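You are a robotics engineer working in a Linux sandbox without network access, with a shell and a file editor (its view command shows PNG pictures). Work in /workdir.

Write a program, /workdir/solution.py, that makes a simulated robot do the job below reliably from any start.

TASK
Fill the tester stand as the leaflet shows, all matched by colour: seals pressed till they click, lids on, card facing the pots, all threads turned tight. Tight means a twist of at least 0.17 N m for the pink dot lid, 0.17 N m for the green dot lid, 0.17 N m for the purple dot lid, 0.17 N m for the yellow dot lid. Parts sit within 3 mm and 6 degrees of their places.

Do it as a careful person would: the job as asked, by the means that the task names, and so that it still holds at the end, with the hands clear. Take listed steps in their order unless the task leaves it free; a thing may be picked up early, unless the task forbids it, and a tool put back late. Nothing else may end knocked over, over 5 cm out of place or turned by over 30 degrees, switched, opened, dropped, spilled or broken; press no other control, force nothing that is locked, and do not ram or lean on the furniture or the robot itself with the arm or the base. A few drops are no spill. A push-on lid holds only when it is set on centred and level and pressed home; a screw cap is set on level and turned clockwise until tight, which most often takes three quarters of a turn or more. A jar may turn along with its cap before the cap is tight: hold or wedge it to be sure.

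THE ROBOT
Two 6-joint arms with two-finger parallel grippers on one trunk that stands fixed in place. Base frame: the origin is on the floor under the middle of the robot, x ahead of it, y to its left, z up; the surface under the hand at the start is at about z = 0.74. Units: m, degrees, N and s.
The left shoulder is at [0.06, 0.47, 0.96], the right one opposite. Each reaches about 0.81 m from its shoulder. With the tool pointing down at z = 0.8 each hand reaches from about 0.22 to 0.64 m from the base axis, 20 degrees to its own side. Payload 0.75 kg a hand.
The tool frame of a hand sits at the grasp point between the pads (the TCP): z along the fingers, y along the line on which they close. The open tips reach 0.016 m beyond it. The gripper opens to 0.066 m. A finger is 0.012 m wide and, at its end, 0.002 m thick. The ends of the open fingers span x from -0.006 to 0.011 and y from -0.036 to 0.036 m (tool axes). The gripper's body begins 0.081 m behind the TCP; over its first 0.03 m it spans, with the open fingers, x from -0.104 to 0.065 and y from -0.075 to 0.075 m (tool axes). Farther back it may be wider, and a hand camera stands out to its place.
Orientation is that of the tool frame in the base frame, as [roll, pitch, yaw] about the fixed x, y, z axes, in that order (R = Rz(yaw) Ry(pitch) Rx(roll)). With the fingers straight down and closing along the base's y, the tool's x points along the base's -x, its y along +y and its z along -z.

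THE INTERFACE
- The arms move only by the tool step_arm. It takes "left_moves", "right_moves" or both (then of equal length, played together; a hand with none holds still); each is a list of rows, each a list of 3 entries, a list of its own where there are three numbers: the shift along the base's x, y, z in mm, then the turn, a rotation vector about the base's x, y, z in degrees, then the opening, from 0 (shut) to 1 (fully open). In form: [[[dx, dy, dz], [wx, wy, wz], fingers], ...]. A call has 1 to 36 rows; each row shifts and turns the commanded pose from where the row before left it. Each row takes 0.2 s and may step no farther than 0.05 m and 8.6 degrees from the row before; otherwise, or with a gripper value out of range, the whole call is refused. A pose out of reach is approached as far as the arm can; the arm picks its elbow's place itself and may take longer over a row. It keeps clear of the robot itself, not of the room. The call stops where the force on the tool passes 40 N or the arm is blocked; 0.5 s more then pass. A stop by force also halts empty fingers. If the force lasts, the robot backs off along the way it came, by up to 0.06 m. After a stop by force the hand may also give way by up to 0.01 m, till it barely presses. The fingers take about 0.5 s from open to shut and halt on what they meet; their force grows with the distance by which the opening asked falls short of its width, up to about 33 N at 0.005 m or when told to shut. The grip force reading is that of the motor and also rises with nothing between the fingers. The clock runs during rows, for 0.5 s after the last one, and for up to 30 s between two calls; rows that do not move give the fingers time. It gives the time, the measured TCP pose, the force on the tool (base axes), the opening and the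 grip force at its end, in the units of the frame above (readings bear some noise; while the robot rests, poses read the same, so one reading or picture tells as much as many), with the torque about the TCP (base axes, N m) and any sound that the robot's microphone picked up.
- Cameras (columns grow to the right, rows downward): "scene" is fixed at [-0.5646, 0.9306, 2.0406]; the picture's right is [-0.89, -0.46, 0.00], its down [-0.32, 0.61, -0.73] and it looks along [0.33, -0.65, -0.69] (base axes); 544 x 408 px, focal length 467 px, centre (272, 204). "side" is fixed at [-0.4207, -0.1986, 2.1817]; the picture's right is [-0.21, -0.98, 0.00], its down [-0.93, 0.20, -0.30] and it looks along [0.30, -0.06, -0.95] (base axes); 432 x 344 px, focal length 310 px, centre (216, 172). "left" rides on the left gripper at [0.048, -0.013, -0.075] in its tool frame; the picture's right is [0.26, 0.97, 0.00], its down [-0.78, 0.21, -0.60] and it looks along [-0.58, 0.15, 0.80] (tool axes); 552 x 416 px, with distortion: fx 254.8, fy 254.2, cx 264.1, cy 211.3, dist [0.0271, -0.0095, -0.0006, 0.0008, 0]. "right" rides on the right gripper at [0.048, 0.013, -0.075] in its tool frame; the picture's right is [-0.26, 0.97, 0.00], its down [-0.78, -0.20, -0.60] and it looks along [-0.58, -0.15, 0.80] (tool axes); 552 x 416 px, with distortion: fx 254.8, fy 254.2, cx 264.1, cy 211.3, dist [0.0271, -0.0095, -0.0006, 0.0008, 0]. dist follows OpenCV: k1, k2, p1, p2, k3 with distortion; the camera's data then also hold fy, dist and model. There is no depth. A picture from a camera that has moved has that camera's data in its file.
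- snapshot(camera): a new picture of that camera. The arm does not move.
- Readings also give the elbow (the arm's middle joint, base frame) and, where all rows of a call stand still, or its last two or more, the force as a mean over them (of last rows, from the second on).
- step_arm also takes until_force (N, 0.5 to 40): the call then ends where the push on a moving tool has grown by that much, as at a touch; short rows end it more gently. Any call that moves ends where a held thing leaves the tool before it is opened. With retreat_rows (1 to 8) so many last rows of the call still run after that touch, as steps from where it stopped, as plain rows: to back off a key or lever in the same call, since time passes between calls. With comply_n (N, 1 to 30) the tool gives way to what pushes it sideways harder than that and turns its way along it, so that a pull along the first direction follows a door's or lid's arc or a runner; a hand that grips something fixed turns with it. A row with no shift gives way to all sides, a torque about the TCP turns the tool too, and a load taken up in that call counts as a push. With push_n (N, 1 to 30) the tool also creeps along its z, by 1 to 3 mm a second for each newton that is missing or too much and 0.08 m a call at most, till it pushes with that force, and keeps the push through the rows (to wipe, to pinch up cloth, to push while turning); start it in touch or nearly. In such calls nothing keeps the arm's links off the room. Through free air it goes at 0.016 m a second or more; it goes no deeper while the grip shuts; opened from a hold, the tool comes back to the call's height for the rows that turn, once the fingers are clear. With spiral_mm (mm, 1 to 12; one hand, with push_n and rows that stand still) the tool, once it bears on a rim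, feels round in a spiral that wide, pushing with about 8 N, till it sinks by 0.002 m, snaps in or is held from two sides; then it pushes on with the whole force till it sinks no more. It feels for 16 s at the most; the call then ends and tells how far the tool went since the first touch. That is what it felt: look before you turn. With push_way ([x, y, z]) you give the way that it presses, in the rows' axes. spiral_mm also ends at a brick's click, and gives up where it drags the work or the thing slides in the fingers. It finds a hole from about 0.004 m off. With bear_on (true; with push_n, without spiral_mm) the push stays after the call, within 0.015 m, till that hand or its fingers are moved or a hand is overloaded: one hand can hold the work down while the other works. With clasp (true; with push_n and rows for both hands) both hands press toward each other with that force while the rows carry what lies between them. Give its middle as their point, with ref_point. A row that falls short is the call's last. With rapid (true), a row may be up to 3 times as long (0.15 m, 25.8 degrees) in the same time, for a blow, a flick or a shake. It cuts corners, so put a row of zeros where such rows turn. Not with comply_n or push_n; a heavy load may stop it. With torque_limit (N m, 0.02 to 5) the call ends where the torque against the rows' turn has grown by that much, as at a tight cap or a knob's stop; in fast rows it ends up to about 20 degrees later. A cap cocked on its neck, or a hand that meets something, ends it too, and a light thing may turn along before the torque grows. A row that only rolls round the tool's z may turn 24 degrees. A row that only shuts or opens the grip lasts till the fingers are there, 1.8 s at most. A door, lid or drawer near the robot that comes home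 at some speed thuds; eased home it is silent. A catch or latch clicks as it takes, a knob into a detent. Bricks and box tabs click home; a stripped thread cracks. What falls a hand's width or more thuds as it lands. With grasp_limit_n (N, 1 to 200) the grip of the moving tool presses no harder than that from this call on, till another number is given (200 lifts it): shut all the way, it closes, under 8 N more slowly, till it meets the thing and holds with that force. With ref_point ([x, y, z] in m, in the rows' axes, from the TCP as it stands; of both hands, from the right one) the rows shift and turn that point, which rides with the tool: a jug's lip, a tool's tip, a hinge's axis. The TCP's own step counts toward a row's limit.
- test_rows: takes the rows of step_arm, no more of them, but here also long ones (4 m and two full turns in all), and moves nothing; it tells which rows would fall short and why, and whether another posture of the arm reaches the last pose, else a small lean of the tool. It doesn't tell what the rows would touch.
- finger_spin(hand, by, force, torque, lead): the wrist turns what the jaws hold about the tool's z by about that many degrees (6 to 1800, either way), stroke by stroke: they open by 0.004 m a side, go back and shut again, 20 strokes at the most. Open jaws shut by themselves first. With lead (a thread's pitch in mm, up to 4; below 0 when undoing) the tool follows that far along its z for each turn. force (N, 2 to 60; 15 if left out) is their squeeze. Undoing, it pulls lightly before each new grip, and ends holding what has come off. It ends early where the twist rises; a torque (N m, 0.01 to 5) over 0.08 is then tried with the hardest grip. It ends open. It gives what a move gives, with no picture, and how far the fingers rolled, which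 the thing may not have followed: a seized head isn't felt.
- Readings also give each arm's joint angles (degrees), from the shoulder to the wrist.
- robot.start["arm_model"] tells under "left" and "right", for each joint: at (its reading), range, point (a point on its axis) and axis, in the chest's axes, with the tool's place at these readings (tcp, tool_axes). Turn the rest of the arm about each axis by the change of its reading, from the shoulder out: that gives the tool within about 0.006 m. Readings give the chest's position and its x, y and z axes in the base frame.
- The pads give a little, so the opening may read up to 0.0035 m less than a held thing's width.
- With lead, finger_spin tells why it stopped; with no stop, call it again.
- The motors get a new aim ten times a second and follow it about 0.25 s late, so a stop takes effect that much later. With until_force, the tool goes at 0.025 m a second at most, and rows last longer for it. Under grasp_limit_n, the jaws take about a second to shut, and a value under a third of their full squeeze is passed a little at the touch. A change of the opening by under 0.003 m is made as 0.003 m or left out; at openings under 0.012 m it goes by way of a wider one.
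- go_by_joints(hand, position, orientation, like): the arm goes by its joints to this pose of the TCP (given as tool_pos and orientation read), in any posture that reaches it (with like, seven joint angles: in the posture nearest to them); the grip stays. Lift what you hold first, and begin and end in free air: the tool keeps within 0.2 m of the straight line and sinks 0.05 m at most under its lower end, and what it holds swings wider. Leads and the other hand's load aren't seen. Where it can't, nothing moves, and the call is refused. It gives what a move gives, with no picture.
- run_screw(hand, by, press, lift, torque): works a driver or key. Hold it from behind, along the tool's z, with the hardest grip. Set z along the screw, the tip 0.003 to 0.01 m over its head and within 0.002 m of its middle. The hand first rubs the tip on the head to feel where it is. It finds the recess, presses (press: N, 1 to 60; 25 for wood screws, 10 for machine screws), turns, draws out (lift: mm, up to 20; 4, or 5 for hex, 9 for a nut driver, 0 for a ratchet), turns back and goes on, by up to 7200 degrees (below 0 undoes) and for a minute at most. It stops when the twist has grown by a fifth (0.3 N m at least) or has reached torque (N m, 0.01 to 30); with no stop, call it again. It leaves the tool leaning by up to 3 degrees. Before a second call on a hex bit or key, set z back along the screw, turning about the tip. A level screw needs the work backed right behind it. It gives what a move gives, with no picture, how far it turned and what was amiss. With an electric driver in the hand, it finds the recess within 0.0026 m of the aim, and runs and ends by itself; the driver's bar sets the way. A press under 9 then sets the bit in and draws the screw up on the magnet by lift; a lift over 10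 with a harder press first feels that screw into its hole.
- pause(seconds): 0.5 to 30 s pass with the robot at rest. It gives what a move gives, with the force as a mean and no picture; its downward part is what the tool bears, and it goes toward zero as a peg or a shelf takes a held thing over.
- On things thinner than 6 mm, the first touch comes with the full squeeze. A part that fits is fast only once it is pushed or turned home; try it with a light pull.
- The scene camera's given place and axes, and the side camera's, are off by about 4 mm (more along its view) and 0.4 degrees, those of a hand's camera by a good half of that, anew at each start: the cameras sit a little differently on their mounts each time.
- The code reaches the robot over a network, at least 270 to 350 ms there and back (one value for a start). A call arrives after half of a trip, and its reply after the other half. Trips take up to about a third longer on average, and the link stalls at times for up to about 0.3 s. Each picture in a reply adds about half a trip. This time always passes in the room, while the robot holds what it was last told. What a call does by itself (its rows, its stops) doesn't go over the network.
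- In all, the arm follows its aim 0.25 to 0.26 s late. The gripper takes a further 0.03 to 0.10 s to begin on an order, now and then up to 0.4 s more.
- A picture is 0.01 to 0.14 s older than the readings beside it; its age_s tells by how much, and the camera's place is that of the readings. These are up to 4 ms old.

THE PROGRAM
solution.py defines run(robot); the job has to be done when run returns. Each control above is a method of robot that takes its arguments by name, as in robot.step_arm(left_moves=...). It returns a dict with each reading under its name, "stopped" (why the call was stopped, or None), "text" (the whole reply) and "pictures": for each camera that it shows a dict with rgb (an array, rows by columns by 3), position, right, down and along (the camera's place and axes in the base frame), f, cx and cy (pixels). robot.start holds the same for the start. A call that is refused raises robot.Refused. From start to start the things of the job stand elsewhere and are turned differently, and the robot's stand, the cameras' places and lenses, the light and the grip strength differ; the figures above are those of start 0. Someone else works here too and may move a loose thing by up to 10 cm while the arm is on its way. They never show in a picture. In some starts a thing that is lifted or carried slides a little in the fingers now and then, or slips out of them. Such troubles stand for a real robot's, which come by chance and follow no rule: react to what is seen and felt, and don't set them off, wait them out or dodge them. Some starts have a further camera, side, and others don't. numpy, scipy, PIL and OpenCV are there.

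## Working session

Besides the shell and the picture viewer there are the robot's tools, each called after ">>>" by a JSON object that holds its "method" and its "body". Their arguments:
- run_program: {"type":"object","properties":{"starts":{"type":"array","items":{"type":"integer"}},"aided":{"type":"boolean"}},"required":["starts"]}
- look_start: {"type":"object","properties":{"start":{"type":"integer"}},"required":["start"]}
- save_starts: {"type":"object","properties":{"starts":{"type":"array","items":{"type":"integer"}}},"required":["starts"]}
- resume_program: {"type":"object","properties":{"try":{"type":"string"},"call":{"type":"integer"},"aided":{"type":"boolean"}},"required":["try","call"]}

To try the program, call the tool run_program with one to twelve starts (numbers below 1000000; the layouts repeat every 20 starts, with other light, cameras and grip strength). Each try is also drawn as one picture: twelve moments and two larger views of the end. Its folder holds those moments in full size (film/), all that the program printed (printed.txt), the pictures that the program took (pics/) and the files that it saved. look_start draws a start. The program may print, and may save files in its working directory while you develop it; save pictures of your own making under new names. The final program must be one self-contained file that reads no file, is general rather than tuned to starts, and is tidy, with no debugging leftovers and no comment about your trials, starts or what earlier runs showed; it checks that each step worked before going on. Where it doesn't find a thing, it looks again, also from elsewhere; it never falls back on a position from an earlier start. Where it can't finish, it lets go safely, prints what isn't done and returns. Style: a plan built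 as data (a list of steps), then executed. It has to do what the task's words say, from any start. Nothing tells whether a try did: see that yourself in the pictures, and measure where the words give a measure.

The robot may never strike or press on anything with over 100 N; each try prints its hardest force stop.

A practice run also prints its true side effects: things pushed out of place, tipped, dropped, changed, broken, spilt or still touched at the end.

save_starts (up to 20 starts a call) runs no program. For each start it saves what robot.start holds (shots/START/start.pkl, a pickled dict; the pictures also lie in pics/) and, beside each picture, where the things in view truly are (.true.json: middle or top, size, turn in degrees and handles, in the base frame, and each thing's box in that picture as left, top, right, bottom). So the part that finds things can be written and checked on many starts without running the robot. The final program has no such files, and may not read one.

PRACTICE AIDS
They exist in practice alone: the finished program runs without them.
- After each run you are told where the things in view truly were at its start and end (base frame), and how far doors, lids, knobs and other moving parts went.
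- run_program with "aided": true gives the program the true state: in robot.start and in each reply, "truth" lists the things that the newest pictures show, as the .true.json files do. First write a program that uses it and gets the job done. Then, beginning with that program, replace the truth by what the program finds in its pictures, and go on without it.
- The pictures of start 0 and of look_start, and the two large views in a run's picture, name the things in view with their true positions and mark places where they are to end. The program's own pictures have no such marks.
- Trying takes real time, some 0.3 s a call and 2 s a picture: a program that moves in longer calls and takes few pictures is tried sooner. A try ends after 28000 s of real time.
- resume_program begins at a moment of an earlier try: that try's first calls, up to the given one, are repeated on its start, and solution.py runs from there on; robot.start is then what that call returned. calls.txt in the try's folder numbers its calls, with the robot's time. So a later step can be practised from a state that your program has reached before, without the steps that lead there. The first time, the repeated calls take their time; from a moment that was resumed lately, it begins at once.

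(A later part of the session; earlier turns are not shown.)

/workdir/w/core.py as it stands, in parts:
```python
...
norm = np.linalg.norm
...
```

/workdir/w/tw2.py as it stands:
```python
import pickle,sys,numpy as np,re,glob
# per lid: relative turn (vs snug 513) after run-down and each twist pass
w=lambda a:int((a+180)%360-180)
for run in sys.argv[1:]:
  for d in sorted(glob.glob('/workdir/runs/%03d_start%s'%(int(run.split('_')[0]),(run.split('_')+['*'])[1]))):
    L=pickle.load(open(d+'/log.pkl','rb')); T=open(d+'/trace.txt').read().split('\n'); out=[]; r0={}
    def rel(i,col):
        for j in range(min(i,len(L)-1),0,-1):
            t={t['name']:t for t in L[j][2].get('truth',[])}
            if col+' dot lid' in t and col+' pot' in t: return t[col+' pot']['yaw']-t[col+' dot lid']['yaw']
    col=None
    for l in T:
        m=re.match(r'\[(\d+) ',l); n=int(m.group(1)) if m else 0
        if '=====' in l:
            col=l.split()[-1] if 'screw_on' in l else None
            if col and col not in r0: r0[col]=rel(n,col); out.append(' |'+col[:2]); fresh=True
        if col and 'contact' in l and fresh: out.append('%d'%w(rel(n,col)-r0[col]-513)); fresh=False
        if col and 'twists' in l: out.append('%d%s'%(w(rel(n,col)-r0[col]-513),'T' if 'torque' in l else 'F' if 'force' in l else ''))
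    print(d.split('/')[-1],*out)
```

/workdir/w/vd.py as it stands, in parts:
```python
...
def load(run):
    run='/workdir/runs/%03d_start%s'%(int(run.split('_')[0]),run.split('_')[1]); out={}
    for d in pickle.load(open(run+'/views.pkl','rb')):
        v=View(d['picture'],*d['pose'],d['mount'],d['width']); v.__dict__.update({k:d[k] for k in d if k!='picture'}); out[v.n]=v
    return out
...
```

>>> {"method": "run_program", "body": {"starts": [100,101,102,103,105,106,108,113,114,116,118,119], "aided": true}}

```text
start 100: the program ran to its end; ended at 1132 s after 692 calls; force stops 1, the hardest at 40 N; side effects: none; picture: runs/037_start100/film.png
truly, at the start (base frame, m): tester stand middle [0.49, 0.049, 0.754], turned -119.0 degrees; pink pot middle [0.438, 0.367, 0.765], turned -90.0 degrees; green pot middle [0.354, 0.367, 0.765], turned -90.0 degrees; purple pot middle [0.461, 0.28, 0.765], turned -78.0 degrees; yellow pot middle [0.354, 0.283, 0.765], turned -90.0 degrees; header card middle [0.511, 0.325, 0.794], turned -90.0 degrees; pink seal middle [0.535, -0.211, 0.752], turned 87.0 degrees; pink dot lid middle [0.393, -0.288, 0.756], turned 87.0 degrees; green seal middle [0.329, -0.201, 0.752], turned 87.0 degrees; green dot lid middle [0.531, -0.295, 0.756], turned 87.0 degrees; purple seal middle [0.467, -0.208, 0.752], turned 87.0 degrees; purple dot lid middle [0.325, -0.285, 0.756], turned 87.0 degrees; yellow seal middle [0.398, -0.205, 0.752], turned 87.0 degrees; yellow dot lid middle [0.462, -0.292, 0.756], turned 87.0 degrees; lid tray middle [0.43, -0.248, 0.745], turned -93.0 degrees; pot tray middle [0.422, 0.325, 0.75], turned -90.0 degrees
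truly, at the end (base frame, m): tester stand middle [0.285, 0.025, 0.754], turned -88.0 degrees; pink pot middle [0.274, 0.136, 0.773], turned -26.0 degrees; green pot middle [0.277, 0.061, 0.773], turned 159.0 degrees; purple pot middle [0.279, -0.011, 0.773], turned 116.0 degrees; yellow pot middle [0.281, -0.085, 0.773], turned 114.0 degrees; header card middle [0.331, 0.028, 0.802], turned -88.0 degrees; pink dot lid middle [0.274, 0.136, 0.796], turned 1.0 degrees; green seal middle [0.277, 0.061, 0.796], turned -97.0 degrees; green dot lid middle [0.277, 0.061, 0.796], turned 114.0 degrees; purple seal middle [0.279, -0.011, 0.796], turned -116.0 degrees; purple dot lid middle [0.279, -0.011, 0.796], turned 55.0 degrees; yellow seal middle [0.281, -0.085, 0.796], turned -129.0 degrees; yellow dot lid middle [0.281, -0.085, 0.796], turned 76.0 degrees; pot tray middle [0.422, 0.325, 0.75], turned -90.0 degrees; lid tray middle [0.43, -0.248, 0.745], turned -93.0 degrees; microwave door middle [0.006, -0.686, 1.04], turned to 0.0 degrees (shut 0.0, open 100.0)
truly, parts that move: microwave door turns from 0 (shut) to 100 (open) degrees: 0 at the start, 0 to 0 on the way, 0 at the end
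692 pip[0,0,0] t0 grp[1,1,0] t0 pup[-1,0,0] t0 yep[-1,0,0] t0 pis[0,0,36] t0 grs[1,1,36] t0 pus[-1,0,36] t0 yes[-1,0,36] t0 pil[0,0,32] t0 grl[1,1,32] t0 pul[-1,0,32] t0 yel[-1,0,32] t0 cac[-1,-1,0] t0

start 101: the program ran to its end; ended at 1502 s after 877 calls; force stops 6, the hardest at 45 N; side effects: none; picture: runs/037_start101/film.png
truly, at the start (base frame, m): tester stand middle [0.526, 0.051, 0.754], turned 74.0 degrees; pink pot middle [0.438, 0.367, 0.765], turned -90.0 degrees; green pot middle [0.354, 0.367, 0.765], turned -90.0 degrees; purple pot middle [0.438, 0.283, 0.765], turned -90.0 degrees; yellow pot middle [0.354, 0.283, 0.765], turned -90.0 degrees; header card middle [0.511, 0.325, 0.794], turned -90.0 degrees; pink seal middle [0.538, -0.196, 0.752], turned 95.0 degrees; pink dot lid middle [0.407, -0.29, 0.756], turned 95.0 degrees; green seal middle [0.332, -0.212, 0.752], turned 95.0 degrees; green dot lid middle [0.545, -0.28, 0.756], turned 95.0 degrees; purple seal middle [0.469, -0.201, 0.752], turned 95.0 degrees; purple dot lid middle [0.338, -0.296, 0.756], turned 95.0 degrees; yellow seal middle [0.401, -0.207, 0.752], turned 95.0 degrees; yellow dot lid middle [0.476, -0.285, 0.756], turned 95.0 degrees; lid tray middle [0.438, -0.246, 0.745], turned -85.0 degrees; pot tray middle [0.422, 0.325, 0.75], turned -90.0 degrees
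truly, at the end (base frame, m): tester stand middle [0.286, 0.001, 0.754], turned -85.0 degrees; pink pot middle [0.269, 0.11, 0.773], turned 146.0 degrees; green pot middle [0.276, 0.037, 0.773], turned 83.0 degrees; purple pot middle [0.282, -0.036, 0.773], turned -150.0 degrees; yellow pot middle [0.287, -0.11, 0.773], turned 152.0 degrees; header card middle [0.332, 0.006, 0.802], turned -85.0 degrees; pink seal middle [0.269, 0.11, 0.796], turned -36.0 degrees; pink dot lid middle [0.269, 0.11, 0.796], turned 137.0 degrees; green seal middle [0.276, 0.037, 0.796], turned -146.0 degrees; green dot lid middle [0.276, 0.037, 0.796], turned 53.0 degrees; purple seal middle [0.282, -0.036, 0.796], turned -20.0 degrees; purple dot lid middle [0.282, -0.036, 0.796], turned 162.0 degrees; yellow seal middle [0.287, -0.11, 0.796], turned -31.0 degrees; yellow dot lid middle [0.287, -0.11, 0.796], turned 165.0 degrees; pot tray middle [0.413, 0.326, 0.75], turned -91.0 degrees; lid tray middle [0.438, -0.246, 0.745], turned -85.0 degrees
truly, parts that move: microwave door turns from 0 (shut) to 100 (open) degrees: 0 at the start, 0 to 0 on the way, 0 at the end
877 pip[1,0,0] t0 grp[0,1,0] t0 pup[0,0,0] t0 yep[0,-1,0] t0 pis[1,0,36] t0 grs[0,1,36] t0 pus[0,0,36] t0 yes[0,-1,36] t0 pil[1,0,32] t0 grl[0,1,32] t0 pul[0,0,32] t0 yel[0,-1,32] t0 cac[-1,-1,0] t0

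start 102: the program ran to its end; ended at 1251 s after 762 calls; force stops 2, the hardest at 40 N; side effects: none; picture: runs/037_start102/film.png
truly, at the start (base frame, m): tester stand middle [0.453, -0.019, 0.754], turned -17.0 degrees; pink pot middle [0.44, 0.351, 0.765], turned -87.0 degrees; green pot middle [0.356, 0.346, 0.765], turned -87.0 degrees; purple pot middle [0.445, 0.267, 0.765], turned -87.0 degrees; yellow pot middle [0.361, 0.262, 0.765], turned -87.0 degrees; header card middle [0.515, 0.313, 0.794], turned -87.0 degrees; pink seal middle [0.535, -0.188, 0.752], turned 90.0 degrees; pink dot lid middle [0.397, -0.272, 0.756], turned 90.0 degrees; green seal middle [0.328, -0.188, 0.752], turned 90.0 degrees; green dot lid middle [0.535, -0.272, 0.756], turned 90.0 degrees; purple seal middle [0.466, -0.188, 0.752], turned 90.0 degrees; purple dot lid middle [0.328, -0.272, 0.756], turned 90.0 degrees; yellow seal middle [0.397, -0.188, 0.752], turned 90.0 degrees; yellow dot lid middle [0.466, -0.272, 0.756], turned 90.0 degrees; lid tray middle [0.432, -0.23, 0.745], turned -90.0 degrees; pot tray middle [0.426, 0.308, 0.75], turned -87.0 degrees
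truly, at the end (base frame, m): tester stand middle [0.296, 0.03, 0.754], turned -91.0 degrees; pink pot middle [0.292, 0.141, 0.773], turned 31.0 degrees; green pot middle [0.29, 0.067, 0.773], turned -1.0 degrees; purple pot middle [0.287, -0.006, 0.773], turned 129.0 degrees; yellow pot middle [0.286, -0.08, 0.773], turned 138.0 degrees; header card middle [0.342, 0.03, 0.802], turned -91.0 degrees; pink seal middle [0.292, 0.141, 0.796], turned -131.0 degrees; pink dot lid middle [0.292, 0.141, 0.796], turned 68.0 degrees; green seal middle [0.29, 0.067, 0.796], turned 177.0 degrees; green dot lid middle [0.29, 0.067, 0.796], turned -37.0 degrees; purple seal middle [0.287, -0.006, 0.796], turned -114.0 degrees; purple dot lid middle [0.287, -0.006, 0.796], turned 58.0 degrees; yellow seal middle [0.286, -0.08, 0.796], turned -94.0 degrees; yellow dot lid middle [0.286, -0.08, 0.796], turned 96.0 degrees; pot tray middle [0.428, 0.308, 0.75], turned -87.0 degrees; lid tray middle [0.432, -0.23, 0.745], turned -90.0 degrees
truly, parts that move: microwave door turns from 0 (shut) to 100 (open) degrees: 0 at the start, 0 to 0 on the way, 0 at the end
762 pip[0,1,0] t0 grp[0,1,0] t0 pup[-1,-1,0] t0 yep[-1,-1,0] t0 pis[0,1,36] t0 grs[0,1,36] t0 pus[-1,-1,36] t0 yes[-1,-1,36] t0 pil[0,1,32] t0 grl[0,1,32] t0 pul[-1,-1,32] t0 yel[-1,-1,32] t0 cac[-1,-1,0] t0

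start 103: the program ran to its end; ended at 1238 s after 742 calls; force stops 1, the hardest at 40 N; side effects: none; picture: runs/037_start103/film.png
truly, at the start (base frame, m): tester stand middle [0.5, 0.052, 0.754], turned -99.0 degrees; pink pot middle [0.438, 0.367, 0.765], turned -90.0 degrees; green pot middle [0.354, 0.367, 0.765], turned -90.0 degrees; purple pot middle [0.438, 0.283, 0.765], turned -90.0 degrees; yellow pot middle [0.354, 0.283, 0.765], turned -90.0 degrees; header card middle [0.511, 0.325, 0.794], turned -90.0 degrees; pink seal middle [0.539, -0.198, 0.752], turned 87.0 degrees; pink dot lid middle [0.396, -0.275, 0.756], turned 87.0 degrees; green seal middle [0.332, -0.187, 0.752], turned 87.0 degrees; green dot lid middle [0.534, -0.282, 0.756], turned 87.0 degrees; purple seal middle [0.47, -0.194, 0.752], turned 87.0 degrees; purple dot lid middle [0.328, -0.271, 0.756], turned 87.0 degrees; yellow seal middle [0.393, -0.165, 0.753], turned 69.0 degrees; yellow dot lid middle [0.465, -0.278, 0.756], turned 87.0 degrees; lid tray middle [0.433, -0.235, 0.745], turned -93.0 degrees; pot tray middle [0.422, 0.325, 0.75], turned -90.0 degrees
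truly, at the end (base frame, m): tester stand middle [0.295, 0.024, 0.754], turned -89.0 degrees; pink pot middle [0.285, 0.134, 0.773], turned 178.0 degrees; green pot middle [0.287, 0.06, 0.773], turned -177.0 degrees; purple pot middle [0.289, -0.013, 0.773], turned 125.0 degrees; yellow pot middle [0.29, -0.087, 0.773], turned 69.0 degrees; header card middle [0.341, 0.026, 0.802], turned -89.0 degrees; pink dot lid middle [0.285, 0.134, 0.796], turned -146.0 degrees; green seal middle [0.287, 0.06, 0.796], turned -70.0 degrees; green dot lid middle [0.287, 0.06, 0.796], turned 145.0 degrees; purple seal middle [0.289, -0.013, 0.796], turned -88.0 degrees; purple dot lid middle [0.289, -0.013, 0.796], turned 91.0 degrees; yellow seal middle [0.29, -0.087, 0.796], turned -173.0 degrees; yellow dot lid middle [0.29, -0.087, 0.796], turned 32.0 degrees; pot tray middle [0.415, 0.325, 0.75], turned -89.0 degrees; lid tray middle [0.433, -0.235, 0.745], turned -93.0 degrees; microwave door middle [0.006, -0.686, 1.04], turned to 0.0 degrees (shut 0.0, open 100.0)
truly, parts that move: microwave door turns from 0 (shut) to 100 (open) degrees: 0 at the start, 0 to 0 on the way, 0 at the end
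742 pip[1,-1,0] t0 grp[1,0,0] t0 pup[0,1,0] t0 yep[0,0,0] t0 pis[1,-1,36] t0 grs[1,0,36] t0 pus[0,1,36] t0 yes[0,0,36] t0 pil[1,-1,32] t0 grl[1,0,32] t0 pul[0,1,32] t0 yel[0,0,32] t0 cac[-1,-1,0] t0

start 105: the program ran to its end; ended at 1727 s after 1033 calls; force stops 3, the hardest at 43 N; side effects: none; picture: runs/037_start105/film.png
truly, at the start (base frame, m): tester stand middle [0.504, 0.085, 0.754], turned -159.0 degrees; pink pot middle [0.486, 0.349, 0.765], turned -90.0 degrees; green pot middle [0.402, 0.348, 0.765], turned -90.0 degrees; purple pot middle [0.486, 0.265, 0.765], turned -90.0 degrees; yellow pot middle [0.402, 0.264, 0.765], turned -90.0 degrees; header card middle [0.559, 0.307, 0.794], turned -90.0 degrees; pink seal middle [0.582, -0.178, 0.752], turned 91.0 degrees; pink dot lid middle [0.446, -0.264, 0.756], turned 91.0 degrees; green seal middle [0.375, -0.181, 0.752], turned 91.0 degrees; green dot lid middle [0.584, -0.262, 0.756], turned 91.0 degrees; purple seal middle [0.513, -0.179, 0.752], turned 91.0 degrees; purple dot lid middle [0.377, -0.265, 0.756], turned 91.0 degrees; yellow seal middle [0.444, -0.18, 0.752], turned 91.0 degrees; yellow dot lid middle [0.515, -0.263, 0.756], turned 91.0 degrees; lid tray middle [0.479, -0.221, 0.745], turned -89.0 degrees; pot tray middle [0.47, 0.307, 0.75], turned -90.0 degrees
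truly, at the end (base frame, m): tester stand middle [0.338, 0.037, 0.754], turned -91.0 degrees; pink pot middle [0.332, 0.147, 0.773], turned -162.0 degrees; green pot middle [0.331, 0.073, 0.773], turned 174.0 degrees; purple pot middle [0.33, 0.0, 0.773], turned -175.0 degrees; yellow pot middle [0.329, -0.073, 0.773], turned -78.0 degrees; header card middle [0.559, 0.307, 0.794], turned -90.0 degrees; pink seal middle [0.332, 0.147, 0.796], turned 31.0 degrees; pink dot lid middle [0.332, 0.147, 0.796], turned -121.0 degrees; green seal middle [0.331, 0.073, 0.796], turned -63.0 degrees; green dot lid middle [0.331, 0.073, 0.796], turned 160.0 degrees; purple seal middle [0.33, 0.0, 0.796], turned -55.0 degrees; purple dot lid middle [0.33, 0.0, 0.796], turned 124.0 degrees; yellow seal middle [0.329, -0.073, 0.796], turned 69.0 degrees; yellow dot lid middle [0.329, -0.073, 0.796], turned -90.0 degrees; pot tray middle [0.47, 0.307, 0.75], turned -90.0 degrees; microwave door middle [0.056, -0.686, 1.04], turned to 0.0 degrees (shut 0.0, open 100.0)
truly, parts that move: microwave door turns from 0 (shut) to 100 (open) degrees: 0 at the start, 0 to 0 on the way, 0 at the end
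NOT DONE ('set_on', 'lid', 'yellow')
1033 pip[1,-1,0] t0 grp[1,0,0] t0 pup[0,0,0] t0 yep[-1,0,0] t0 pis[1,-1,36] t0 grs[1,0,36] t0 pus[0,0,36] t0 yes[-1,0,36] t0 pil[1,-1,32] t0 grl[1,0,32] t0 pul[0,0,32] t0 yel[-1,0,32] t0 cac[-274,169,-8] t3

start 106: the program ran to its end; ended at 1187 s after 724 calls; force stops 0; side effects: none; picture: runs/037_start106/film.png
truly, at the start (base frame, m): tester stand middle [0.446, 0.054, 0.754], turned -180.0 degrees; pink pot middle [0.438, 0.367, 0.765], turned -90.0 degrees; green pot middle [0.354, 0.367, 0.765], turned -90.0 degrees; purple pot middle [0.438, 0.283, 0.765], turned -90.0 degrees; yellow pot middle [0.354, 0.283, 0.765], turned -90.0 degrees; header card middle [0.511, 0.325, 0.794], turned -90.0 degrees; pink seal middle [0.525, -0.161, 0.752], turned 107.0 degrees; pink dot lid middle [0.418, -0.282, 0.756], turned 107.0 degrees; green seal middle [0.327, -0.222, 0.752], turned 107.0 degrees; green dot lid middle [0.55, -0.241, 0.756], turned 107.0 degrees; purple seal middle [0.459, -0.181, 0.752], turned 107.0 degrees; purple dot lid middle [0.352, -0.302, 0.756], turned 107.0 degrees; yellow seal middle [0.393, -0.202, 0.752], turned 107.0 degrees; yellow dot lid middle [0.484, -0.261, 0.756], turned 107.0 degrees; lid tray middle [0.438, -0.232, 0.745], turned -73.0 degrees; pot tray middle [0.422, 0.325, 0.75], turned -90.0 degrees
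truly, at the end (base frame, m): tester stand middle [0.292, -0.004, 0.754], turned -91.0 degrees; pink pot middle [0.286, 0.106, 0.773], turned 179.0 degrees; green pot middle [0.285, 0.032, 0.773], turned 127.0 degrees; purple pot middle [0.284, -0.041, 0.773], turned 160.0 degrees; yellow pot middle [0.283, -0.115, 0.773], turned 142.0 degrees; header card middle [0.34, -0.004, 0.802], turned -91.0 degrees; pink dot lid middle [0.286, 0.106, 0.796], turned -151.0 degrees; green seal middle [0.285, 0.032, 0.796], turned -104.0 degrees; green dot lid middle [0.285, 0.032, 0.796], turned 109.0 degrees; purple seal middle [0.284, -0.041, 0.796], turned -69.0 degrees; purple dot lid middle [0.284, -0.041, 0.796], turned 114.0 degrees; yellow seal middle [0.283, -0.115, 0.796], turned -78.0 degrees; yellow dot lid middle [0.283, -0.115, 0.796], turned 120.0 degrees; pot tray middle [0.414, 0.325, 0.75], turned -90.0 degrees; lid tray middle [0.439, -0.233, 0.745], turned -73.0 degrees; microwave door middle [0.006, -0.686, 1.04], turned to 0.0 degrees (shut 0.0, open 100.0)
truly, parts that move: microwave door turns from 0 (shut) to 100 (open) degrees: 0 at the start, 0 to 0 on the way, 0 at the end
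724 pip[1,-1,0] t0 grp[1,0,0] t0 pup[0,0,0] t0 yep[0,0,0] t0 pis[1,-1,36] t0 grs[1,0,36] t0 pus[0,0,36] t0 yes[0,0,36] t0 pil[1,-1,32] t0 grl[1,0,32] t0 pul[0,0,32] t0 yel[0,0,32] t0 cac[-1,1,0] t1

start 108: the program ran to its end; ended at 1138 s after 700 calls; force stops 2, the hardest at 43 N; side effects: none; picture: runs/037_start108/film.png
truly, at the start (base frame, m): tester stand middle [0.457, 0.049, 0.754], turned 102.0 degrees; pink pot middle [0.438, 0.367, 0.765], turned -90.0 degrees; green pot middle [0.354, 0.367, 0.765], turned -90.0 degrees; purple pot middle [0.425, 0.278, 0.765], turned 154.0 degrees; yellow pot middle [0.354, 0.283, 0.765], turned -90.0 degrees; header card middle [0.511, 0.325, 0.794], turned -90.0 degrees; pink seal middle [0.536, -0.188, 0.752], turned 90.0 degrees; pink dot lid middle [0.398, -0.272, 0.756], turned 90.0 degrees; green seal middle [0.329, -0.188, 0.752], turned 90.0 degrees; green dot lid middle [0.536, -0.272, 0.756], turned 90.0 degrees; purple seal middle [0.467, -0.188, 0.752], turned 90.0 degrees; purple dot lid middle [0.329, -0.272, 0.756], turned 90.0 degrees; yellow seal middle [0.398, -0.188, 0.752], turned 90.0 degrees; yellow dot lid middle [0.467, -0.272, 0.756], turned 90.0 degrees; lid tray middle [0.432, -0.23, 0.745], turned -90.0 degrees; pot tray middle [0.422, 0.325, 0.75], turned -90.0 degrees
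truly, at the end (base frame, m): tester stand middle [0.288, 0.027, 0.754], turned -88.0 degrees; pink pot middle [0.278, 0.138, 0.773], turned 100.0 degrees; green pot middle [0.279, 0.064, 0.773], turned 99.0 degrees; purple pot middle [0.281, -0.01, 0.773], turned 25.0 degrees; yellow pot middle [0.283, -0.083, 0.773], turned 134.0 degrees; header card middle [0.334, 0.03, 0.802], turned -88.0 degrees; pink seal middle [0.278, 0.138, 0.796], turned -39.0 degrees; pink dot lid middle [0.278, 0.138, 0.796], turned 76.0 degrees; green seal middle [0.279, 0.064, 0.796], turned -147.0 degrees; green dot lid middle [0.279, 0.064, 0.796], turned 64.0 degrees; purple seal middle [0.281, -0.01, 0.796], turned -108.0 degrees; purple dot lid middle [0.281, -0.01, 0.796], turned 74.0 degrees; yellow seal middle [0.283, -0.083, 0.796], turned -104.0 degrees; yellow dot lid middle [0.283, -0.083, 0.796], turned 87.0 degrees; pot tray middle [0.421, 0.325, 0.75], turned -90.0 degrees; lid tray middle [0.432, -0.23, 0.745], turned -90.0 degrees
truly, parts that move: microwave door turns from 0 (shut) to 100 (open) degrees: 0 at the start, 0 to 0 on the way, 0 at the end
700 pip[0,1,0] t0 grp[0,0,0] t0 pup[0,-1,0] t0 yep[-1,-1,0] t0 pis[0,1,36] t0 grs[0,0,36] t0 pus[0,-1,36] t0 yes[-1,-1,36] t0 pil[0,1,32] t0 grl[0,0,32] t0 pul[0,-1,32] t0 yel[-1,-1,32] t0 cac[-1,-1,0] t0

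start 113: the program ran to its end; ended at 1638 s after 974 calls; force stops 10, the hardest at 46 N; side effects: none; picture: runs/037_start113/film.png
truly, at the start (base frame, m): tester stand middle [0.495, 0.036, 0.754], turned 157.0 degrees; pink pot middle [0.482, 0.347, 0.765], turned -90.0 degrees; green pot middle [0.398, 0.347, 0.765], turned -90.0 degrees; purple pot middle [0.482, 0.263, 0.765], turned -90.0 degrees; yellow pot middle [0.398, 0.263, 0.765], turned -90.0 degrees; header card middle [0.555, 0.306, 0.794], turned -90.0 degrees; pink seal middle [0.587, -0.182, 0.752], turned 88.0 degrees; pink dot lid middle [0.447, -0.261, 0.756], turned 88.0 degrees; green seal middle [0.38, -0.175, 0.752], turned 88.0 degrees; green dot lid middle [0.584, -0.266, 0.756], turned 88.0 degrees; purple seal middle [0.52, -0.194, 0.752], turned -55.0 degrees; purple dot lid middle [0.378, -0.259, 0.756], turned 88.0 degrees; yellow seal middle [0.449, -0.177, 0.752], turned 88.0 degrees; yellow dot lid middle [0.516, -0.263, 0.756], turned 88.0 degrees; lid tray middle [0.482, -0.22, 0.745], turned -92.0 degrees; pot tray middle [0.466, 0.305, 0.75], turned -90.0 degrees
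truly, at the end (base frame, m): tester stand middle [0.342, 0.024, 0.754], turned -92.0 degrees; pink pot middle [0.339, 0.135, 0.773], turned 95.0 degrees; green pot middle [0.336, 0.061, 0.773], turned 74.0 degrees; purple pot middle [0.332, -0.012, 0.773], turned 138.0 degrees; yellow pot middle [0.329, -0.086, 0.773], turned -139.0 degrees; header card middle [0.555, 0.306, 0.794], turned -90.0 degrees; pink seal middle [0.339, 0.135, 0.796], turned -69.0 degrees; pink dot lid middle [0.339, 0.135, 0.796], turned 137.0 degrees; green seal middle [0.336, 0.061, 0.796], turned -164.0 degrees; green dot lid middle [0.336, 0.061, 0.796], turned 35.0 degrees; purple seal middle [0.332, -0.012, 0.796], turned 138.0 degrees; purple dot lid middle [0.332, -0.012, 0.796], turned 79.0 degrees; yellow seal middle [0.329, -0.086, 0.796], turned 0.0 degrees; yellow dot lid middle [0.329, -0.086, 0.796], turned -155.0 degrees; pot tray middle [0.466, 0.305, 0.75], turned -90.0 degrees; microwave door middle [0.056, -0.686, 1.04], turned to 0.0 degrees (shut 0.0, open 100.0)
truly, parts that move: microwave door turns from 0 (shut) to 100 (open) degrees: 0 at the start, 0 to 0 on the way, 0 at the end
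NOT DONE ('set_on', 'lid', 'yellow')
974 pip[0,1,0] t0 grp[0,0,0] t0 pup[-1,-1,0] t0 yep[-1,-2,0] t0 pis[0,1,36] t0 grs[0,0,36] t0 pus[-1,-1,36] t0 yes[-1,-2,36] t0 pil[0,1,32] t0 grl[0,0,32] t0 pul[-1,-1,32] t0 yel[-1,-2,32] t0 cac[-289,156,-8] t3

start 114: the program ran to its end; ended at 1163 s after 716 calls; force stops 1, the hardest at 40 N; side effects: none; picture: runs/037_start114/film.png
truly, at the start (base frame, m): tester stand middle [0.52, -0.049, 0.754], turned -9.0 degrees; pink pot middle [0.488, 0.345, 0.765], turned -91.0 degrees; green pot middle [0.404, 0.347, 0.765], turned -91.0 degrees; purple pot middle [0.486, 0.261, 0.765], turned -91.0 degrees; yellow pot middle [0.402, 0.263, 0.765], turned -91.0 degrees; header card middle [0.56, 0.301, 0.794], turned -91.0 degrees; pink seal middle [0.584, -0.197, 0.752], turned 90.0 degrees; pink dot lid middle [0.447, -0.282, 0.756], turned 90.0 degrees; green seal middle [0.377, -0.199, 0.752], turned 90.0 degrees; green dot lid middle [0.585, -0.281, 0.756], turned 90.0 degrees; purple seal middle [0.515, -0.198, 0.752], turned 90.0 degrees; purple dot lid middle [0.378, -0.283, 0.756], turned 90.0 degrees; yellow seal middle [0.457, -0.205, 0.752], turned 7.0 degrees; yellow dot lid middle [0.516, -0.282, 0.756], turned 90.0 degrees; lid tray middle [0.481, -0.24, 0.745], turned -90.0 degrees; pot tray middle [0.471, 0.303, 0.75], turned -91.0 degrees
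truly, at the end (base frame, m): tester stand middle [0.34, 0.021, 0.754], turned -91.0 degrees; pink pot middle [0.334, 0.132, 0.773], turned 148.0 degrees; green pot middle [0.334, 0.058, 0.773], turned 42.0 degrees; purple pot middle [0.331, -0.015, 0.773], turned 133.0 degrees; yellow pot middle [0.331, -0.089, 0.773], turned 133.0 degrees; header card middle [0.386, 0.021, 0.802], turned -91.0 degrees; pink seal middle [0.334, 0.132, 0.796], turned -17.0 degrees; pink dot lid middle [0.334, 0.132, 0.796], turned -178.0 degrees; green seal middle [0.334, 0.058, 0.796], turned -178.0 degrees; green dot lid middle [0.334, 0.058, 0.796], turned 6.0 degrees; purple seal middle [0.331, -0.015, 0.796], turned -108.0 degrees; purple dot lid middle [0.331, -0.015, 0.796], turned 72.0 degrees; yellow seal middle [0.331, -0.089, 0.796], turned -150.0 degrees; yellow dot lid middle [0.331, -0.089, 0.796], turned 125.0 degrees; pot tray middle [0.468, 0.303, 0.75], turned -91.0 degrees; microwave door middle [0.056, -0.686, 1.04], turned to 0.0 degrees (shut 0.0, open 100.0)
truly, parts that move: microwave door turns from 0 (shut) to 100 (open) degrees: 0 at the start, 0 to 0 on the way, 0 at the end
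716 pip[0,-1,0] t0 grp[0,1,0] t0 pup[-1,-1,0] t0 yep[-1,0,0] t0 pis[0,-1,36] t0 grs[0,1,36] t0 pus[-1,-1,36] t0 yes[-1,0,36] t0 pil[0,-1,32] t0 grl[0,1,32] t0 pul[-1,-1,32] t0 yel[-1,0,32] t0 cac[-1,-1,0] t0

start 116: the program ran to its end; ended at 1624 s after 967 calls; force stops 7, the hardest at 43 N; side effects: none; picture: runs/037_start116/film.png
truly, at the start (base frame, m): tester stand middle [0.47, 0.044, 0.754], turned -93.0 degrees; pink pot middle [0.46, 0.365, 0.765], turned 166.0 degrees; green pot middle [0.354, 0.367, 0.765], turned -90.0 degrees; purple pot middle [0.438, 0.283, 0.765], turned -90.0 degrees; yellow pot middle [0.354, 0.283, 0.765], turned -90.0 degrees; header card middle [0.511, 0.325, 0.794], turned -90.0 degrees; pink seal middle [0.535, -0.188, 0.752], turned 90.0 degrees; pink dot lid middle [0.398, -0.272, 0.756], turned 90.0 degrees; green seal middle [0.328, -0.188, 0.752], turned 90.0 degrees; green dot lid middle [0.535, -0.272, 0.756], turned 90.0 degrees; purple seal middle [0.473, -0.182, 0.752], turned 99.0 degrees; purple dot lid middle [0.329, -0.272, 0.756], turned 90.0 degrees; yellow seal middle [0.397, -0.188, 0.752], turned 90.0 degrees; yellow dot lid middle [0.467, -0.272, 0.756], turned 90.0 degrees; lid tray middle [0.432, -0.23, 0.745], turned -90.0 degrees; pot tray middle [0.422, 0.325, 0.75], turned -90.0 degrees
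truly, at the end (base frame, m): tester stand middle [0.301, 0.041, 0.754], turned -84.0 degrees; pink pot middle [0.283, 0.15, 0.773], turned 56.0 degrees; green pot middle [0.29, 0.076, 0.773], turned 127.0 degrees; purple pot middle [0.297, 0.004, 0.773], turned 37.0 degrees; yellow pot middle [0.304, -0.072, 0.773], turned -168.0 degrees; header card middle [0.511, 0.325, 0.794], turned -90.0 degrees; pink seal middle [0.283, 0.15, 0.796], turned -15.0 degrees; pink dot lid middle [0.283, 0.15, 0.796], turned 132.0 degrees; green seal middle [0.29, 0.076, 0.796], turned -53.0 degrees; green dot lid middle [0.29, 0.076, 0.796], turned 158.0 degrees; purple seal middle [0.297, 0.004, 0.796], turned 180.0 degrees; purple dot lid middle [0.297, 0.004, 0.796], turned -27.0 degrees; yellow seal middle [0.304, -0.072, 0.796], turned -42.0 degrees; yellow dot lid middle [0.304, -0.072, 0.796], turned 143.0 degrees; pot tray middle [0.422, 0.325, 0.75], turned -90.0 degrees; lid tray middle [0.432, -0.23, 0.745], turned -90.0 degrees
truly, parts that move: microwave door turns from 0 (shut) to 100 (open) degrees: 0 at the start, 0 to 0 on the way, 0 at the end
NOT DONE ('screw_on', 'yellow')
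967 pip[1,1,0] t0 grp[1,0,0] t0 pup[-1,0,0] t0 yep[2,-1,0] t0 pis[1,1,36] t0 grs[1,0,36] t0 pus[-1,0,36] t0 yes[2,-1,36] t0 pil[1,1,32] t0 grl[1,0,32] t0 pul[-1,0,32] t0 yel[2,-1,32] t0 cac[-260,192,-8] t3

start 118: the program ran to its end; ended at 1138 s after 666 calls; force stops 1, the hardest at 40 N; side effects: none; picture: runs/037_start118/film.png
truly, at the start (base frame, m): tester stand middle [0.453, -0.071, 0.754], turned 176.0 degrees; pink pot middle [0.439, 0.256, 0.765], turned -94.0 degrees; green pot middle [0.356, 0.262, 0.765], turned -94.0 degrees; purple pot middle [0.433, 0.172, 0.765], turned -94.0 degrees; yellow pot middle [0.35, 0.178, 0.765], turned -94.0 degrees; header card middle [0.509, 0.209, 0.794], turned -94.0 degrees; pink seal middle [0.535, -0.288, 0.752], turned 90.0 degrees; pink dot lid middle [0.397, -0.372, 0.756], turned 90.0 degrees; green seal middle [0.328, -0.288, 0.752], turned 90.0 degrees; green dot lid middle [0.535, -0.372, 0.756], turned 90.0 degrees; purple seal middle [0.466, -0.288, 0.752], turned 90.0 degrees; purple dot lid middle [0.328, -0.372, 0.756], turned 90.0 degrees; yellow seal middle [0.397, -0.288, 0.752], turned 90.0 degrees; yellow dot lid middle [0.466, -0.372, 0.756], turned 90.0 degrees; lid tray middle [0.432, -0.33, 0.745], turned -90.0 degrees; pot tray middle [0.42, 0.215, 0.75], turned -94.0 degrees
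truly, at the end (base frame, m): tester stand middle [0.293, -0.032, 0.754], turned -92.0 degrees; pink pot middle [0.288, 0.08, 0.773], turned 120.0 degrees; green pot middle [0.286, 0.006, 0.773], turned 163.0 degrees; purple pot middle [0.284, -0.068, 0.773], turned 169.0 degrees; yellow pot middle [0.282, -0.142, 0.773], turned 94.0 degrees; header card middle [0.339, -0.031, 0.802], turned -92.0 degrees; pink seal middle [0.288, 0.08, 0.796], turned -35.0 degrees; pink dot lid middle [0.288, 0.08, 0.796], turned 94.0 degrees; green seal middle [0.286, 0.006, 0.796], turned -72.0 degrees; green dot lid middle [0.286, 0.006, 0.796], turned 126.0 degrees; purple seal middle [0.284, -0.068, 0.796], turned -55.0 degrees; purple dot lid middle [0.284, -0.068, 0.796], turned 125.0 degrees; yellow seal middle [0.282, -0.142, 0.796], turned -63.0 degrees; yellow dot lid middle [0.282, -0.142, 0.796], turned 145.0 degrees; lid tray middle [0.432, -0.33, 0.745], turned -90.0 degrees; pot tray middle [0.411, 0.22, 0.75], turned -95.0 degrees
666 pip[-1,-2,0] t0 grp[-1,-1,0] t0 pup[-1,0,0] t0 yep[-1,0,0] t0 pis[-1,-2,36] t0 grs[-1,-1,36] t0 pus[-1,0,36] t0 yes[-1,0,36] t0 pil[-1,-2,32] t0 grl[-1,-1,32] t0 pul[-1,0,32] t0 yel[-1,0,32] t0 cac[-3,-1,0] t0

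start 119: the program ran to its end; ended at 1257 s after 719 calls; force stops 3, the hardest at 40 N; side effects: none; picture: runs/037_start119/film.png
truly, at the start (base frame, m): tester stand middle [0.515, 0.033, 0.754], turned -83.0 degrees; pink pot middle [0.437, 0.353, 0.765], turned -89.0 degrees; green pot middle [0.353, 0.351, 0.765], turned -89.0 degrees; purple pot middle [0.439, 0.269, 0.765], turned -89.0 degrees; yellow pot middle [0.355, 0.267, 0.765], turned -89.0 degrees; header card middle [0.511, 0.313, 0.794], turned -89.0 degrees; pink seal middle [0.535, -0.188, 0.752], turned 90.0 degrees; pink dot lid middle [0.398, -0.272, 0.756], turned 90.0 degrees; green seal middle [0.328, -0.188, 0.752], turned 90.0 degrees; green dot lid middle [0.535, -0.272, 0.756], turned 90.0 degrees; purple seal middle [0.472, -0.21, 0.752], turned -175.0 degrees; purple dot lid middle [0.329, -0.272, 0.756], turned 90.0 degrees; yellow seal middle [0.397, -0.188, 0.752], turned 90.0 degrees; yellow dot lid middle [0.467, -0.272, 0.756], turned 90.0 degrees; lid tray middle [0.432, -0.23, 0.745], turned -90.0 degrees; pot tray middle [0.422, 0.311, 0.75], turned -89.0 degrees
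truly, at the end (base frame, m): tester stand middle [0.295, 0.032, 0.754], turned -88.0 degrees; pink pot middle [0.284, 0.141, 0.773], turned -180.0 degrees; green pot middle [0.287, 0.068, 0.773], turned 133.0 degrees; purple pot middle [0.289, -0.005, 0.773], turned -180.0 degrees; yellow pot middle [0.29, -0.079, 0.773], turned 154.0 degrees; header card middle [0.341, 0.034, 0.802], turned -88.0 degrees; pink seal middle [0.284, 0.141, 0.796], turned 16.0 degrees; pink dot lid middle [0.284, 0.141, 0.796], turned -149.0 degrees; green seal middle [0.287, 0.068, 0.796], turned -117.0 degrees; green dot lid middle [0.287, 0.068, 0.796], turned 75.0 degrees; purple seal middle [0.289, -0.005, 0.796], turned 33.0 degrees; purple dot lid middle [0.289, -0.005, 0.796], turned 110.0 degrees; yellow seal middle [0.29, -0.079, 0.796], turned -88.0 degrees; yellow dot lid middle [0.29, -0.079, 0.796], turned 103.0 degrees; pot tray middle [0.425, 0.311, 0.75], turned -89.0 degrees; lid tray middle [0.432, -0.23, 0.745], turned -90.0 degrees
truly, parts that move: microwave door turns from 0 (shut) to 100 (open) degrees: 0 at the start, 0 to 0 on the way, 0 at the end
719 pip[2,0,0] t0 grp[1,1,0] t0 pup[0,0,0] t0 yep[0,-1,0] t0 pis[2,0,36] t0 grs[1,1,36] t0 pus[0,0,36] t0 yes[0,-1,36] t0 pil[2,0,32] t0 grl[1,1,32] t0 pul[0,0,32] t0 yel[0,-1,32] t0 cac[0,-1,0] t0
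```

```bash
cd /workdir/w; python tw2.py 37; grep -h TROUBLE ../runs/037_*/trace.txt | sed 's/^\[[^]]*\] //' | sort | uniq -c; python tq2.py 37_105 37_113 37_116 | head -50
```

```text
037_start100  |pi 5 27 27 26 27T  |gr 5 27F 26T  |pu 5 22 27T  |ye 4 19 23T
037_start101  |pi 4 26 26T  |gr 5 27F 27 27F 27 27F 27 27F 27T  |pu 6 27 27F 27 27 27 27T  |ye 16 31F 36T
037_start102  |pi 5 27F 27 27 27T  |gr 6 27 26 27 27T  |pu 5 22 28T  |ye 4 26F 26T
037_start103  |pi 3 27 27T  |gr 5 20 24T  |pu 7 22 26T  |ye 4 23F 23 26 27 26 26T
037_start105  |pi 4 22F 25T  |gr 5 27 26T  |pu 4 26 26 26 27 26 26 26 26T  |ye 7 27 27 27 27 27F 27 27F 27 27 27 27 27 27 27 27 27
037_start106  |pi 4 21 21T  |gr 5 27 27 27 26T  |pu 7 27 27T  |ye 3 27 27T
037_start108  |pi 4 28F 28T  |gr 4 27 27 27F 27T  |pu 4 27 27T  |ye 8 27 27T
037_start113  |pi 4 27 27F 27F 27T  |gr 3 28 28 28 27 28F 27 27F 28 28F 28T  |pu 7 27 27T  |ye 6 27F 26 27 27 26F 27 27F 27
037_start114  |pi 7 27 27T  |gr 5 26 27F 27 26T  |pu 7 28 28T  |ye 4 21 25T
037_start116  |pi 7 21F 21T  |gr 8 25F 24T  |pu 8 24F 24 27F 27 27F 27 27F 27 27 27T  |ye 12 30 29 30 30 30F 30 30 30
037_start118  |pi 6 9F 21 27 27T  |gr 5 27 27T  |pu 5 26 26T  |ye 5 17 18T
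037_start119  |pi 6 27F 27T  |gr 6 27 27F 27F 27T  |pu 4 25 26T  |ye 5 27 28T
      1 TROUBLE the green lid is not tight
      1 TROUBLE the green pot is not where it was
      1 TROUBLE the purple lid is not tight
      1 TROUBLE the purple pot is not where it was
      2 TROUBLE the purple seal is not where it was
      4 TROUBLE the yellow lid is not tight
      1 TROUBLE the yellow pot is not where it was
start105 pi l rel 22 F -5 2 5 -10 -3 | F 29 25 5
start105 pi l rel 25 T 6 8 -19 -15 0 | F 31 35 4
start105 gr l rel 27 - 9 11 3 32 32 29 27 | F 30 31 34 32 28
start105 gr l rel 26 T 6 13 -6 -6 0 | F 31 35 3
start105 pu r rel 26 - -10 -8 9 34 34 35 43 | F 30 26 32 34 31
start105 pu r rel 26 - 2 4 16 31 | F 33 26
start105 pu r rel 26 - -6 9 13 32 31 49 50 | F 30 24 33 33 34
start105 ye r rel 27 - 1 -15 -9 25 27 34 40 | F 28 22 29 34 31
start105 ye r rel 27 - -10 1 7 22 | F 28 25
start105 ye r rel 27 - 11 -1 2 28 26 38 39 | F 31 32 28 31 33
start113 pi l rel 27 - -13 -1 9 35 41 45 17 | F 32 34 23 31 34
start113 pi l rel 27 F -10 0 24 7 7 | F 31 35 4
start113 pi l rel 27 F 3 5 -6 27 35 -1 -1 | F 33 33 27 31 1
start113 gr l rel 28 - -17 -14 8 28 41 29 23 | F 33 32 23 31 33
start113 gr l rel 28 - -13 -8 4 19 | F 32 36
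start113 gr l rel 28 - 4 1 -4 34 30 35 17 | F 33 34 26 33 33
start113 pu r rel 27 - -7 4 -12 28 27 40 45 | F 28 32 29 34 34
start113 pu r rel 27 T 1 8 1 -6 -3 | F 30 32 3
start113 ye r rel 27 F -4 -4 -12 26 27 33 0 9 | F 33 30 26 33 34 2
start113 ye r rel 26 - -6 4 4 21 | F 27 35
start113 ye r rel 27 - -3 -5 9 23 27 34 48 | F 30 33 24 31 33
start116 pi l rel 21 F -6 -19 2 24 32 -3 0 | F 31 30 29 35 4
start116 pi l rel 21 T -9 1 6 -8 -6 | F 27 33 2
start116 gr l rel 25 F 4 -4 -2 27 26 35 -1 -3 | F 31 32 33 30 32 3
start116 gr l rel 24 T 9 2 -4 1 -1 | F 30 32 3
start116 pu l rel 24 F -8 -2 9 25 34 -6 -5 | F 32 32 24 33 4
start116 pu l rel 24 - -2 2 2 27 | F 30 33
start116 pu l rel 27 F 2 0 -9 32 27 -5 0 | F 28 36 30 33 1
start116 ye r rel 30 - 2 -7 5 30 29 36 40 | F 30 29 30 32 32
start116 ye r rel 29 - 4 5 4 23 | F 31 34
start116 ye r rel 30 - 4 -2 -2 22 26 37 32 | F 33 30 23 29 32
```

```bash
cd /workdir/w; cat > tq4.py <<'E'
import pickle,sys,numpy as np,re,glob
from scipy.spatial.transform import Rotation
for d in sorted(glob.glob('/workdir/runs/%03d_start*'%int(sys.argv[1]))):
    L=pickle.load(open(d+'/log.pkl','rb')); out={}
    for h in ('left','right'):
        prev=None; A=[]
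        for i,(n,k,r) in enumerate(L):
            if h+'_torque' not in r: continue
            q=r[h+'_joint angles'][-1]*(-1 if h=='left' else 1)
            tz=np.array(r[h+'_torque'])@Rotation.from_euler('xyz',r[h+'_orientation'],degrees=True).as_matrix()[:,2]
            if prev is not None and abs(q-prev)>100 and n=='step_arm': A.append((q-prev,q,tz,np.linalg.norm(r[h+'_wrist_force']),r[h+'_gripper_width']))
            prev=q
        A=np.array(A); s=lambda m:' '.join('%d'%round(-100*t) for t in A[m,2][:8])
        print(d[-3:],h[0],'free-',s((A[:,0]<0)&(A[:,4]>.055)),'| run to 0:',s((A[:,0]>0)&(A[:,4]<.052)&(abs(A[:,1])<20)),'| to 155:',s((A[:,0]>0)&(A[:,4]<.052)&(A[:,1]>100)))
E
python tq4.py 37
```

```text
100 l free- -3 -8 -8 -7 -8 | run to 0: 12 10 13 3 | to 155: 7 10 16 11 18
100 r free- -1 -8 -4 -3 -6 -6 | run to 0: 15 9 13 7 | to 155: 9 18 12 17
101 l free- -6 -5 -9 -5 -5 -4 -7 | run to 0: 17 17 9 8 16 16 | to 155: 15 11 19 13 24 23 20
101 r free- -1 -6 -6 -6 -5 -5 -5 -5 | run to 0: 12 13 14 8 12 2 | to 155: 12 15 24 16 8 17
102 l free- -5 -7 -5 -7 | run to 0: 14 7 11 8 | to 155: 8 13 11 20
102 r free- -2 -9 -8 -5 -8 -3 | run to 0: 10 8 12 15 | to 155: 14 21 13 16
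103 l free- -3 -5 -7 -6 -10 | run to 0: 6 7 10 5 | to 155: 7 15 6 15
103 r free- -2 -8 -2 -3 -5 -7 -9 -7 | run to 0: 11 10 9 15 21 22 | to 155: 11 22 5 22 19 20
105 l free- -6 -9 -6 -8 -4 -8 | run to 0: 13 8 5 12 | to 155: 8 18 6 14
105 r free- -9 -10 -6 -6 -5 -6 0 -6 | run to 0: 10 15 16 17 13 10 20 25 | to 155: 17 23 19 22 18 21 24 22
106 l free- -5 -13 -2 -7 | run to 0: 13 6 6 3 | to 155: 12 15 8 9
106 r free- -6 -7 -8 -5 -1 -5 | run to 0: 14 8 8 13 | to 155: 11 18 13 17
108 l free- -2 1 -8 -5 | run to 0: 6 16 15 12 | to 155: 7 18 16 8 19
108 r free- -5 -5 -5 -11 -5 -10 | run to 0: 14 10 14 14 | to 155: 12 15 18 27
113 l free- -8 -9 0 -3 -8 -5 -6 -5 | run to 0: 15 11 12 5 15 19 18 20 | to 155: 13 17 14 17 21 17 19 16
113 r free- -6 -4 -4 -4 -3 -5 -3 -7 | run to 0: 13 11 15 10 29 31 | to 155: 12 17 12 14 23 21
114 l free- -1 0 -9 -12 -11 | run to 0: 12 6 10 11 | to 155: 7 17 8 18
114 r free- -1 -6 0 -2 -6 -7 | run to 0: 6 8 12 5 | to 155: 8 14 9 14
116 l free- -8 -8 -6 -6 -7 -4 -2 -3 | run to 0: 15 10 14 5 15 12 19 24 | to 155: 13 18 11 27 11 26 22 27
116 r free- -5 -1 -8 -4 -2 -2 -7 -2 | run to 0: 17 14 10 15 20 24 | to 155: 19 21 11 28 21 13
118 l free- -4 -7 | run to 0: 11 10 | to 155: 12 18
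118 r free- -11 -5 -1 -3 -3 -2 -8 -8 | run to 0: 6 12 11 14 14 13 | to 155: 8 11 19 7 17 9 17
119 l free- -2 -9 -5 -3 | run to 0: 9 11 7 10 | to 155: 7 14 15 16
119 r free- -5 -6 -6 -9 -3 -10 | run to 0: 12 13 17 12 | to 155: 19 14 12 18
```

```bash
cd /workdir/w; python - <<'E'
import glob,re,numpy as np
for run in (36,37):
  for f in sorted(glob.glob('/workdir/runs/%03d_*/trace.txt'%run)):
    o=[];step=''
    for l in open(f):
        if '=====' in l:
            step=l
            if 'screw' in l: o.append('|')
        if 'screw' in step and 'contact' in l: o.append(l.split()[-1])
    s=' '.join(o); print(f.split('/')[-2][-3:],*['|'+' '.join(x.split()[:3]) for x in s.split('|')[1:5]])
E
python tq2.py 37 | awk '{for(i=7;i<=NF&&$i!="|";i++);n=i-7; if($6=="-"&&n==7) print $10,$11,$12,$13}' | python -c "
import sys,numpy as np
A=np.loadtxt(sys.stdin); print(len(A),A.mean(0),A.std(0),A.min(0)); print(np.bincount((A>23).sum(1)))"; python tq2.py 37_118 37_106 37_100; grep -c "seal did not" ../runs/037_*/trace.txt | head -12 | tr '\n' ' '; grep -h "snaps" ../runs/037_*/trace.txt | awk '{print $NF}' | sort | uniq -c;  grep -h "snaps" ../runs/036_*/trace.txt | awk '{print $NF}' | sort | uniq -c
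```

```text
100 |0.5 -0.2 |0.3 -0.0 |-1.0 -0.6 |-0.7 0.7
102 |-0.0 -0.7 |-0.5 -0.5 |0.1 0.9 0.5 |-0.4 -0.1
105
106 |-1.1 -1.4 |-0.1 -0.8 |0.6 -0.2 |-1.4 -0.5 -0.8
107 |1.2 -0.0 |-0.0 -0.1 |-0.4 -0.4 |-1.5 -1.3
109 |-0.9 -0.6 |-0.1 -0.2 |0.1 0.5 |0.0 -0.4
110 |-1.3 -0.5 |0.3 -0.7 |0.8 1.3 |-0.7 0.4
111 |0.7 -0.0 -0.6 |-0.5 1.4 |-1.7 -0.6 |-2.4 -0.7
112 |2.0 -0.1 -0.7 |0.1 -0.1 |-0.1 -0.5 -0.3 |-0.6 -0.7
117 |0.0 -1.5 |0.0 -0.4 -0.3 |-0.4 -1.3 |-0.5 0.1
118 |-0.4 -0.6 |1.3 -0.1 |-0.3 0.6 |-0.1 -0.5 0.2
119 |0.7 -1.0 -0.7 |0.6 -0.4 |0.1 0.6 1.0 |-1.3 -0.8 -0.7
100 |0.1 -0.9 -1.0 |-0.7 -0.8 |-0.1 0.1 |-1.1 -0.6
101 |0.7 -0.2 |-0.5 -0.3 -0.5 |0.9 -0.1 1.0 |-0.5 -0.4
102 |0.6 -1.4 -0.8 |0.4 -0.5 -0.4 |-0.6 -0.1 |-1.0 -1.0
103 |0.4 -0.1 |-0.3 0.6 |1.3 0.3 |0.7 0.4 0.1
105 |-0.0 -0.4 |-0.1 -0.4 |-0.4 -0.0 -0.2 |-0.4 -0.3 -0.4
106 |-0.3 -0.8 |-0.2 -1.0 -0.9 |0.7 0.9 |-1.0 -1.6
108 |1.0 -0.6 |-0.3 -1.0 -1.4 |0.2 -0.2 |-0.7 -0.8
113 |0.8 -0.2 0.1 |1.8 -0.7 0.5 |0.8 0.3 |0.0 0.4
114 |-0.5 -0.8 |0.5 -0.5 -0.5 |1.2 0.1 |-0.8 -0.7
116 |-0.2 -1.8 |-0.7 -1.1 |-0.1 -0.4 -0.8 |0.3 -0.1
118 |-0.5 -0.7 -1.3 |-0.2 -0.5 |0.1 -1.2 |-0.5 -0.3
119 |0.0 -1.1 |-0.5 -0.4 -0.4 |0.2 -0.7 |-1.0 -0.4
47 [29.21276596 29.72340426 30.85106383 31.06382979] [ 5.42624109  7.64004603  9.52930245 10.26956722] [16.  6. 12. 14.]
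[ 0  3  9 13 22]
start118 pi l rel 9 F -3 -8 3 -4 | F 26 4
start118 pi l rel 21 - -7 1 19 22 | F 30 37
start118 pi l rel 27 - 2 -3 -2 32 40 19 14 | F 34 36 22 26 30
start118 gr r rel 27 - -9 2 7 27 30 13 21 | F 32 36 23 27 29
start118 gr r rel 27 T -10 -6 -1 -9 -9 | F 31 35 3
start118 pu r rel 26 - -10 -6 2 30 10 12 18 | F 32 35 35 19 22
start118 pu r rel 26 T 3 0 -14 -7 8 | F 30 33 2
start118 ye r rel 17 - 0 -1 -12 29 18 19 21 | F 33 31 22 27 29
start118 ye r rel 18 T -13 -8 3 -8 -3 | F 31 34 1
start106 pi l rel 21 - -1 2 -1 35 17 20 27 | F 29 33 36 26 28
start106 pi l rel 21 T -6 6 -6 -10 1 | F 31 37 2
start106 gr l rel 27 - 10 -2 4 31 27 26 25 | F 29 31 37 30 26
start106 gr l rel 27 - -6 2 -13 21 | F 31 35
start106 gr l rel 27 - -14 -2 1 19 19 27 24 | F 33 34 26 27 29
start106 pu r rel 27 - -3 5 -4 31 36 18 19 | F 30 35 22 31 27
start106 pu r rel 27 T -9 -9 -4 -9 -4 | F 31 35 3
start106 ye r rel 27 - 2 3 -2 26 30 18 31 | F 29 34 24 31 30
start106 ye r rel 27 T -8 -6 -5 -9 -9 | F 31 34 3
start100 pi l rel 27 - 5 4 -1 19 30 28 41 | F 30 31 28 39 37
start100 pi l rel 27 - 9 6 21 35 | F 27 34
start100 pi l rel 26 - 4 1 0 36 30 41 45 | F 31 34 34 38 33
start100 gr l rel 27 F 4 0 -6 30 20 -6 -10 | F 32 33 25 31 3
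start100 gr l rel 26 T -1 -2 8 -6 -6 | F 22 36 2
start100 pu r rel 22 - 6 7 4 28 34 36 36 | F 29 33 35 36 33
start100 pu r rel 27 T 5 8 12 -9 -1 | F 32 33 3
start100 ye r rel 19 - -6 -1 10 30 30 30 36 | F 26 33 35 36 33
start100 ye r rel 23 T -1 6 7 -5 3 | F 30 33 3
../runs/037_start100/trace.txt:0 ../runs/037_start101/trace.txt:0 ../runs/037_start102/trace.txt:0 ../runs/037_start103/trace.txt:0 ../runs/037_start105/trace.txt:0 ../runs/037_start106/trace.txt:0 ../runs/037_start108/trace.txt:0 ../runs/037_start113/trace.txt:0 ../runs/037_start114/trace.txt:0 ../runs/037_start116/trace.txt:0 ../runs/037_start118/trace.txt:0 ../runs/037_start119/trace.txt:0       1 False
     48 True
     48 True
```

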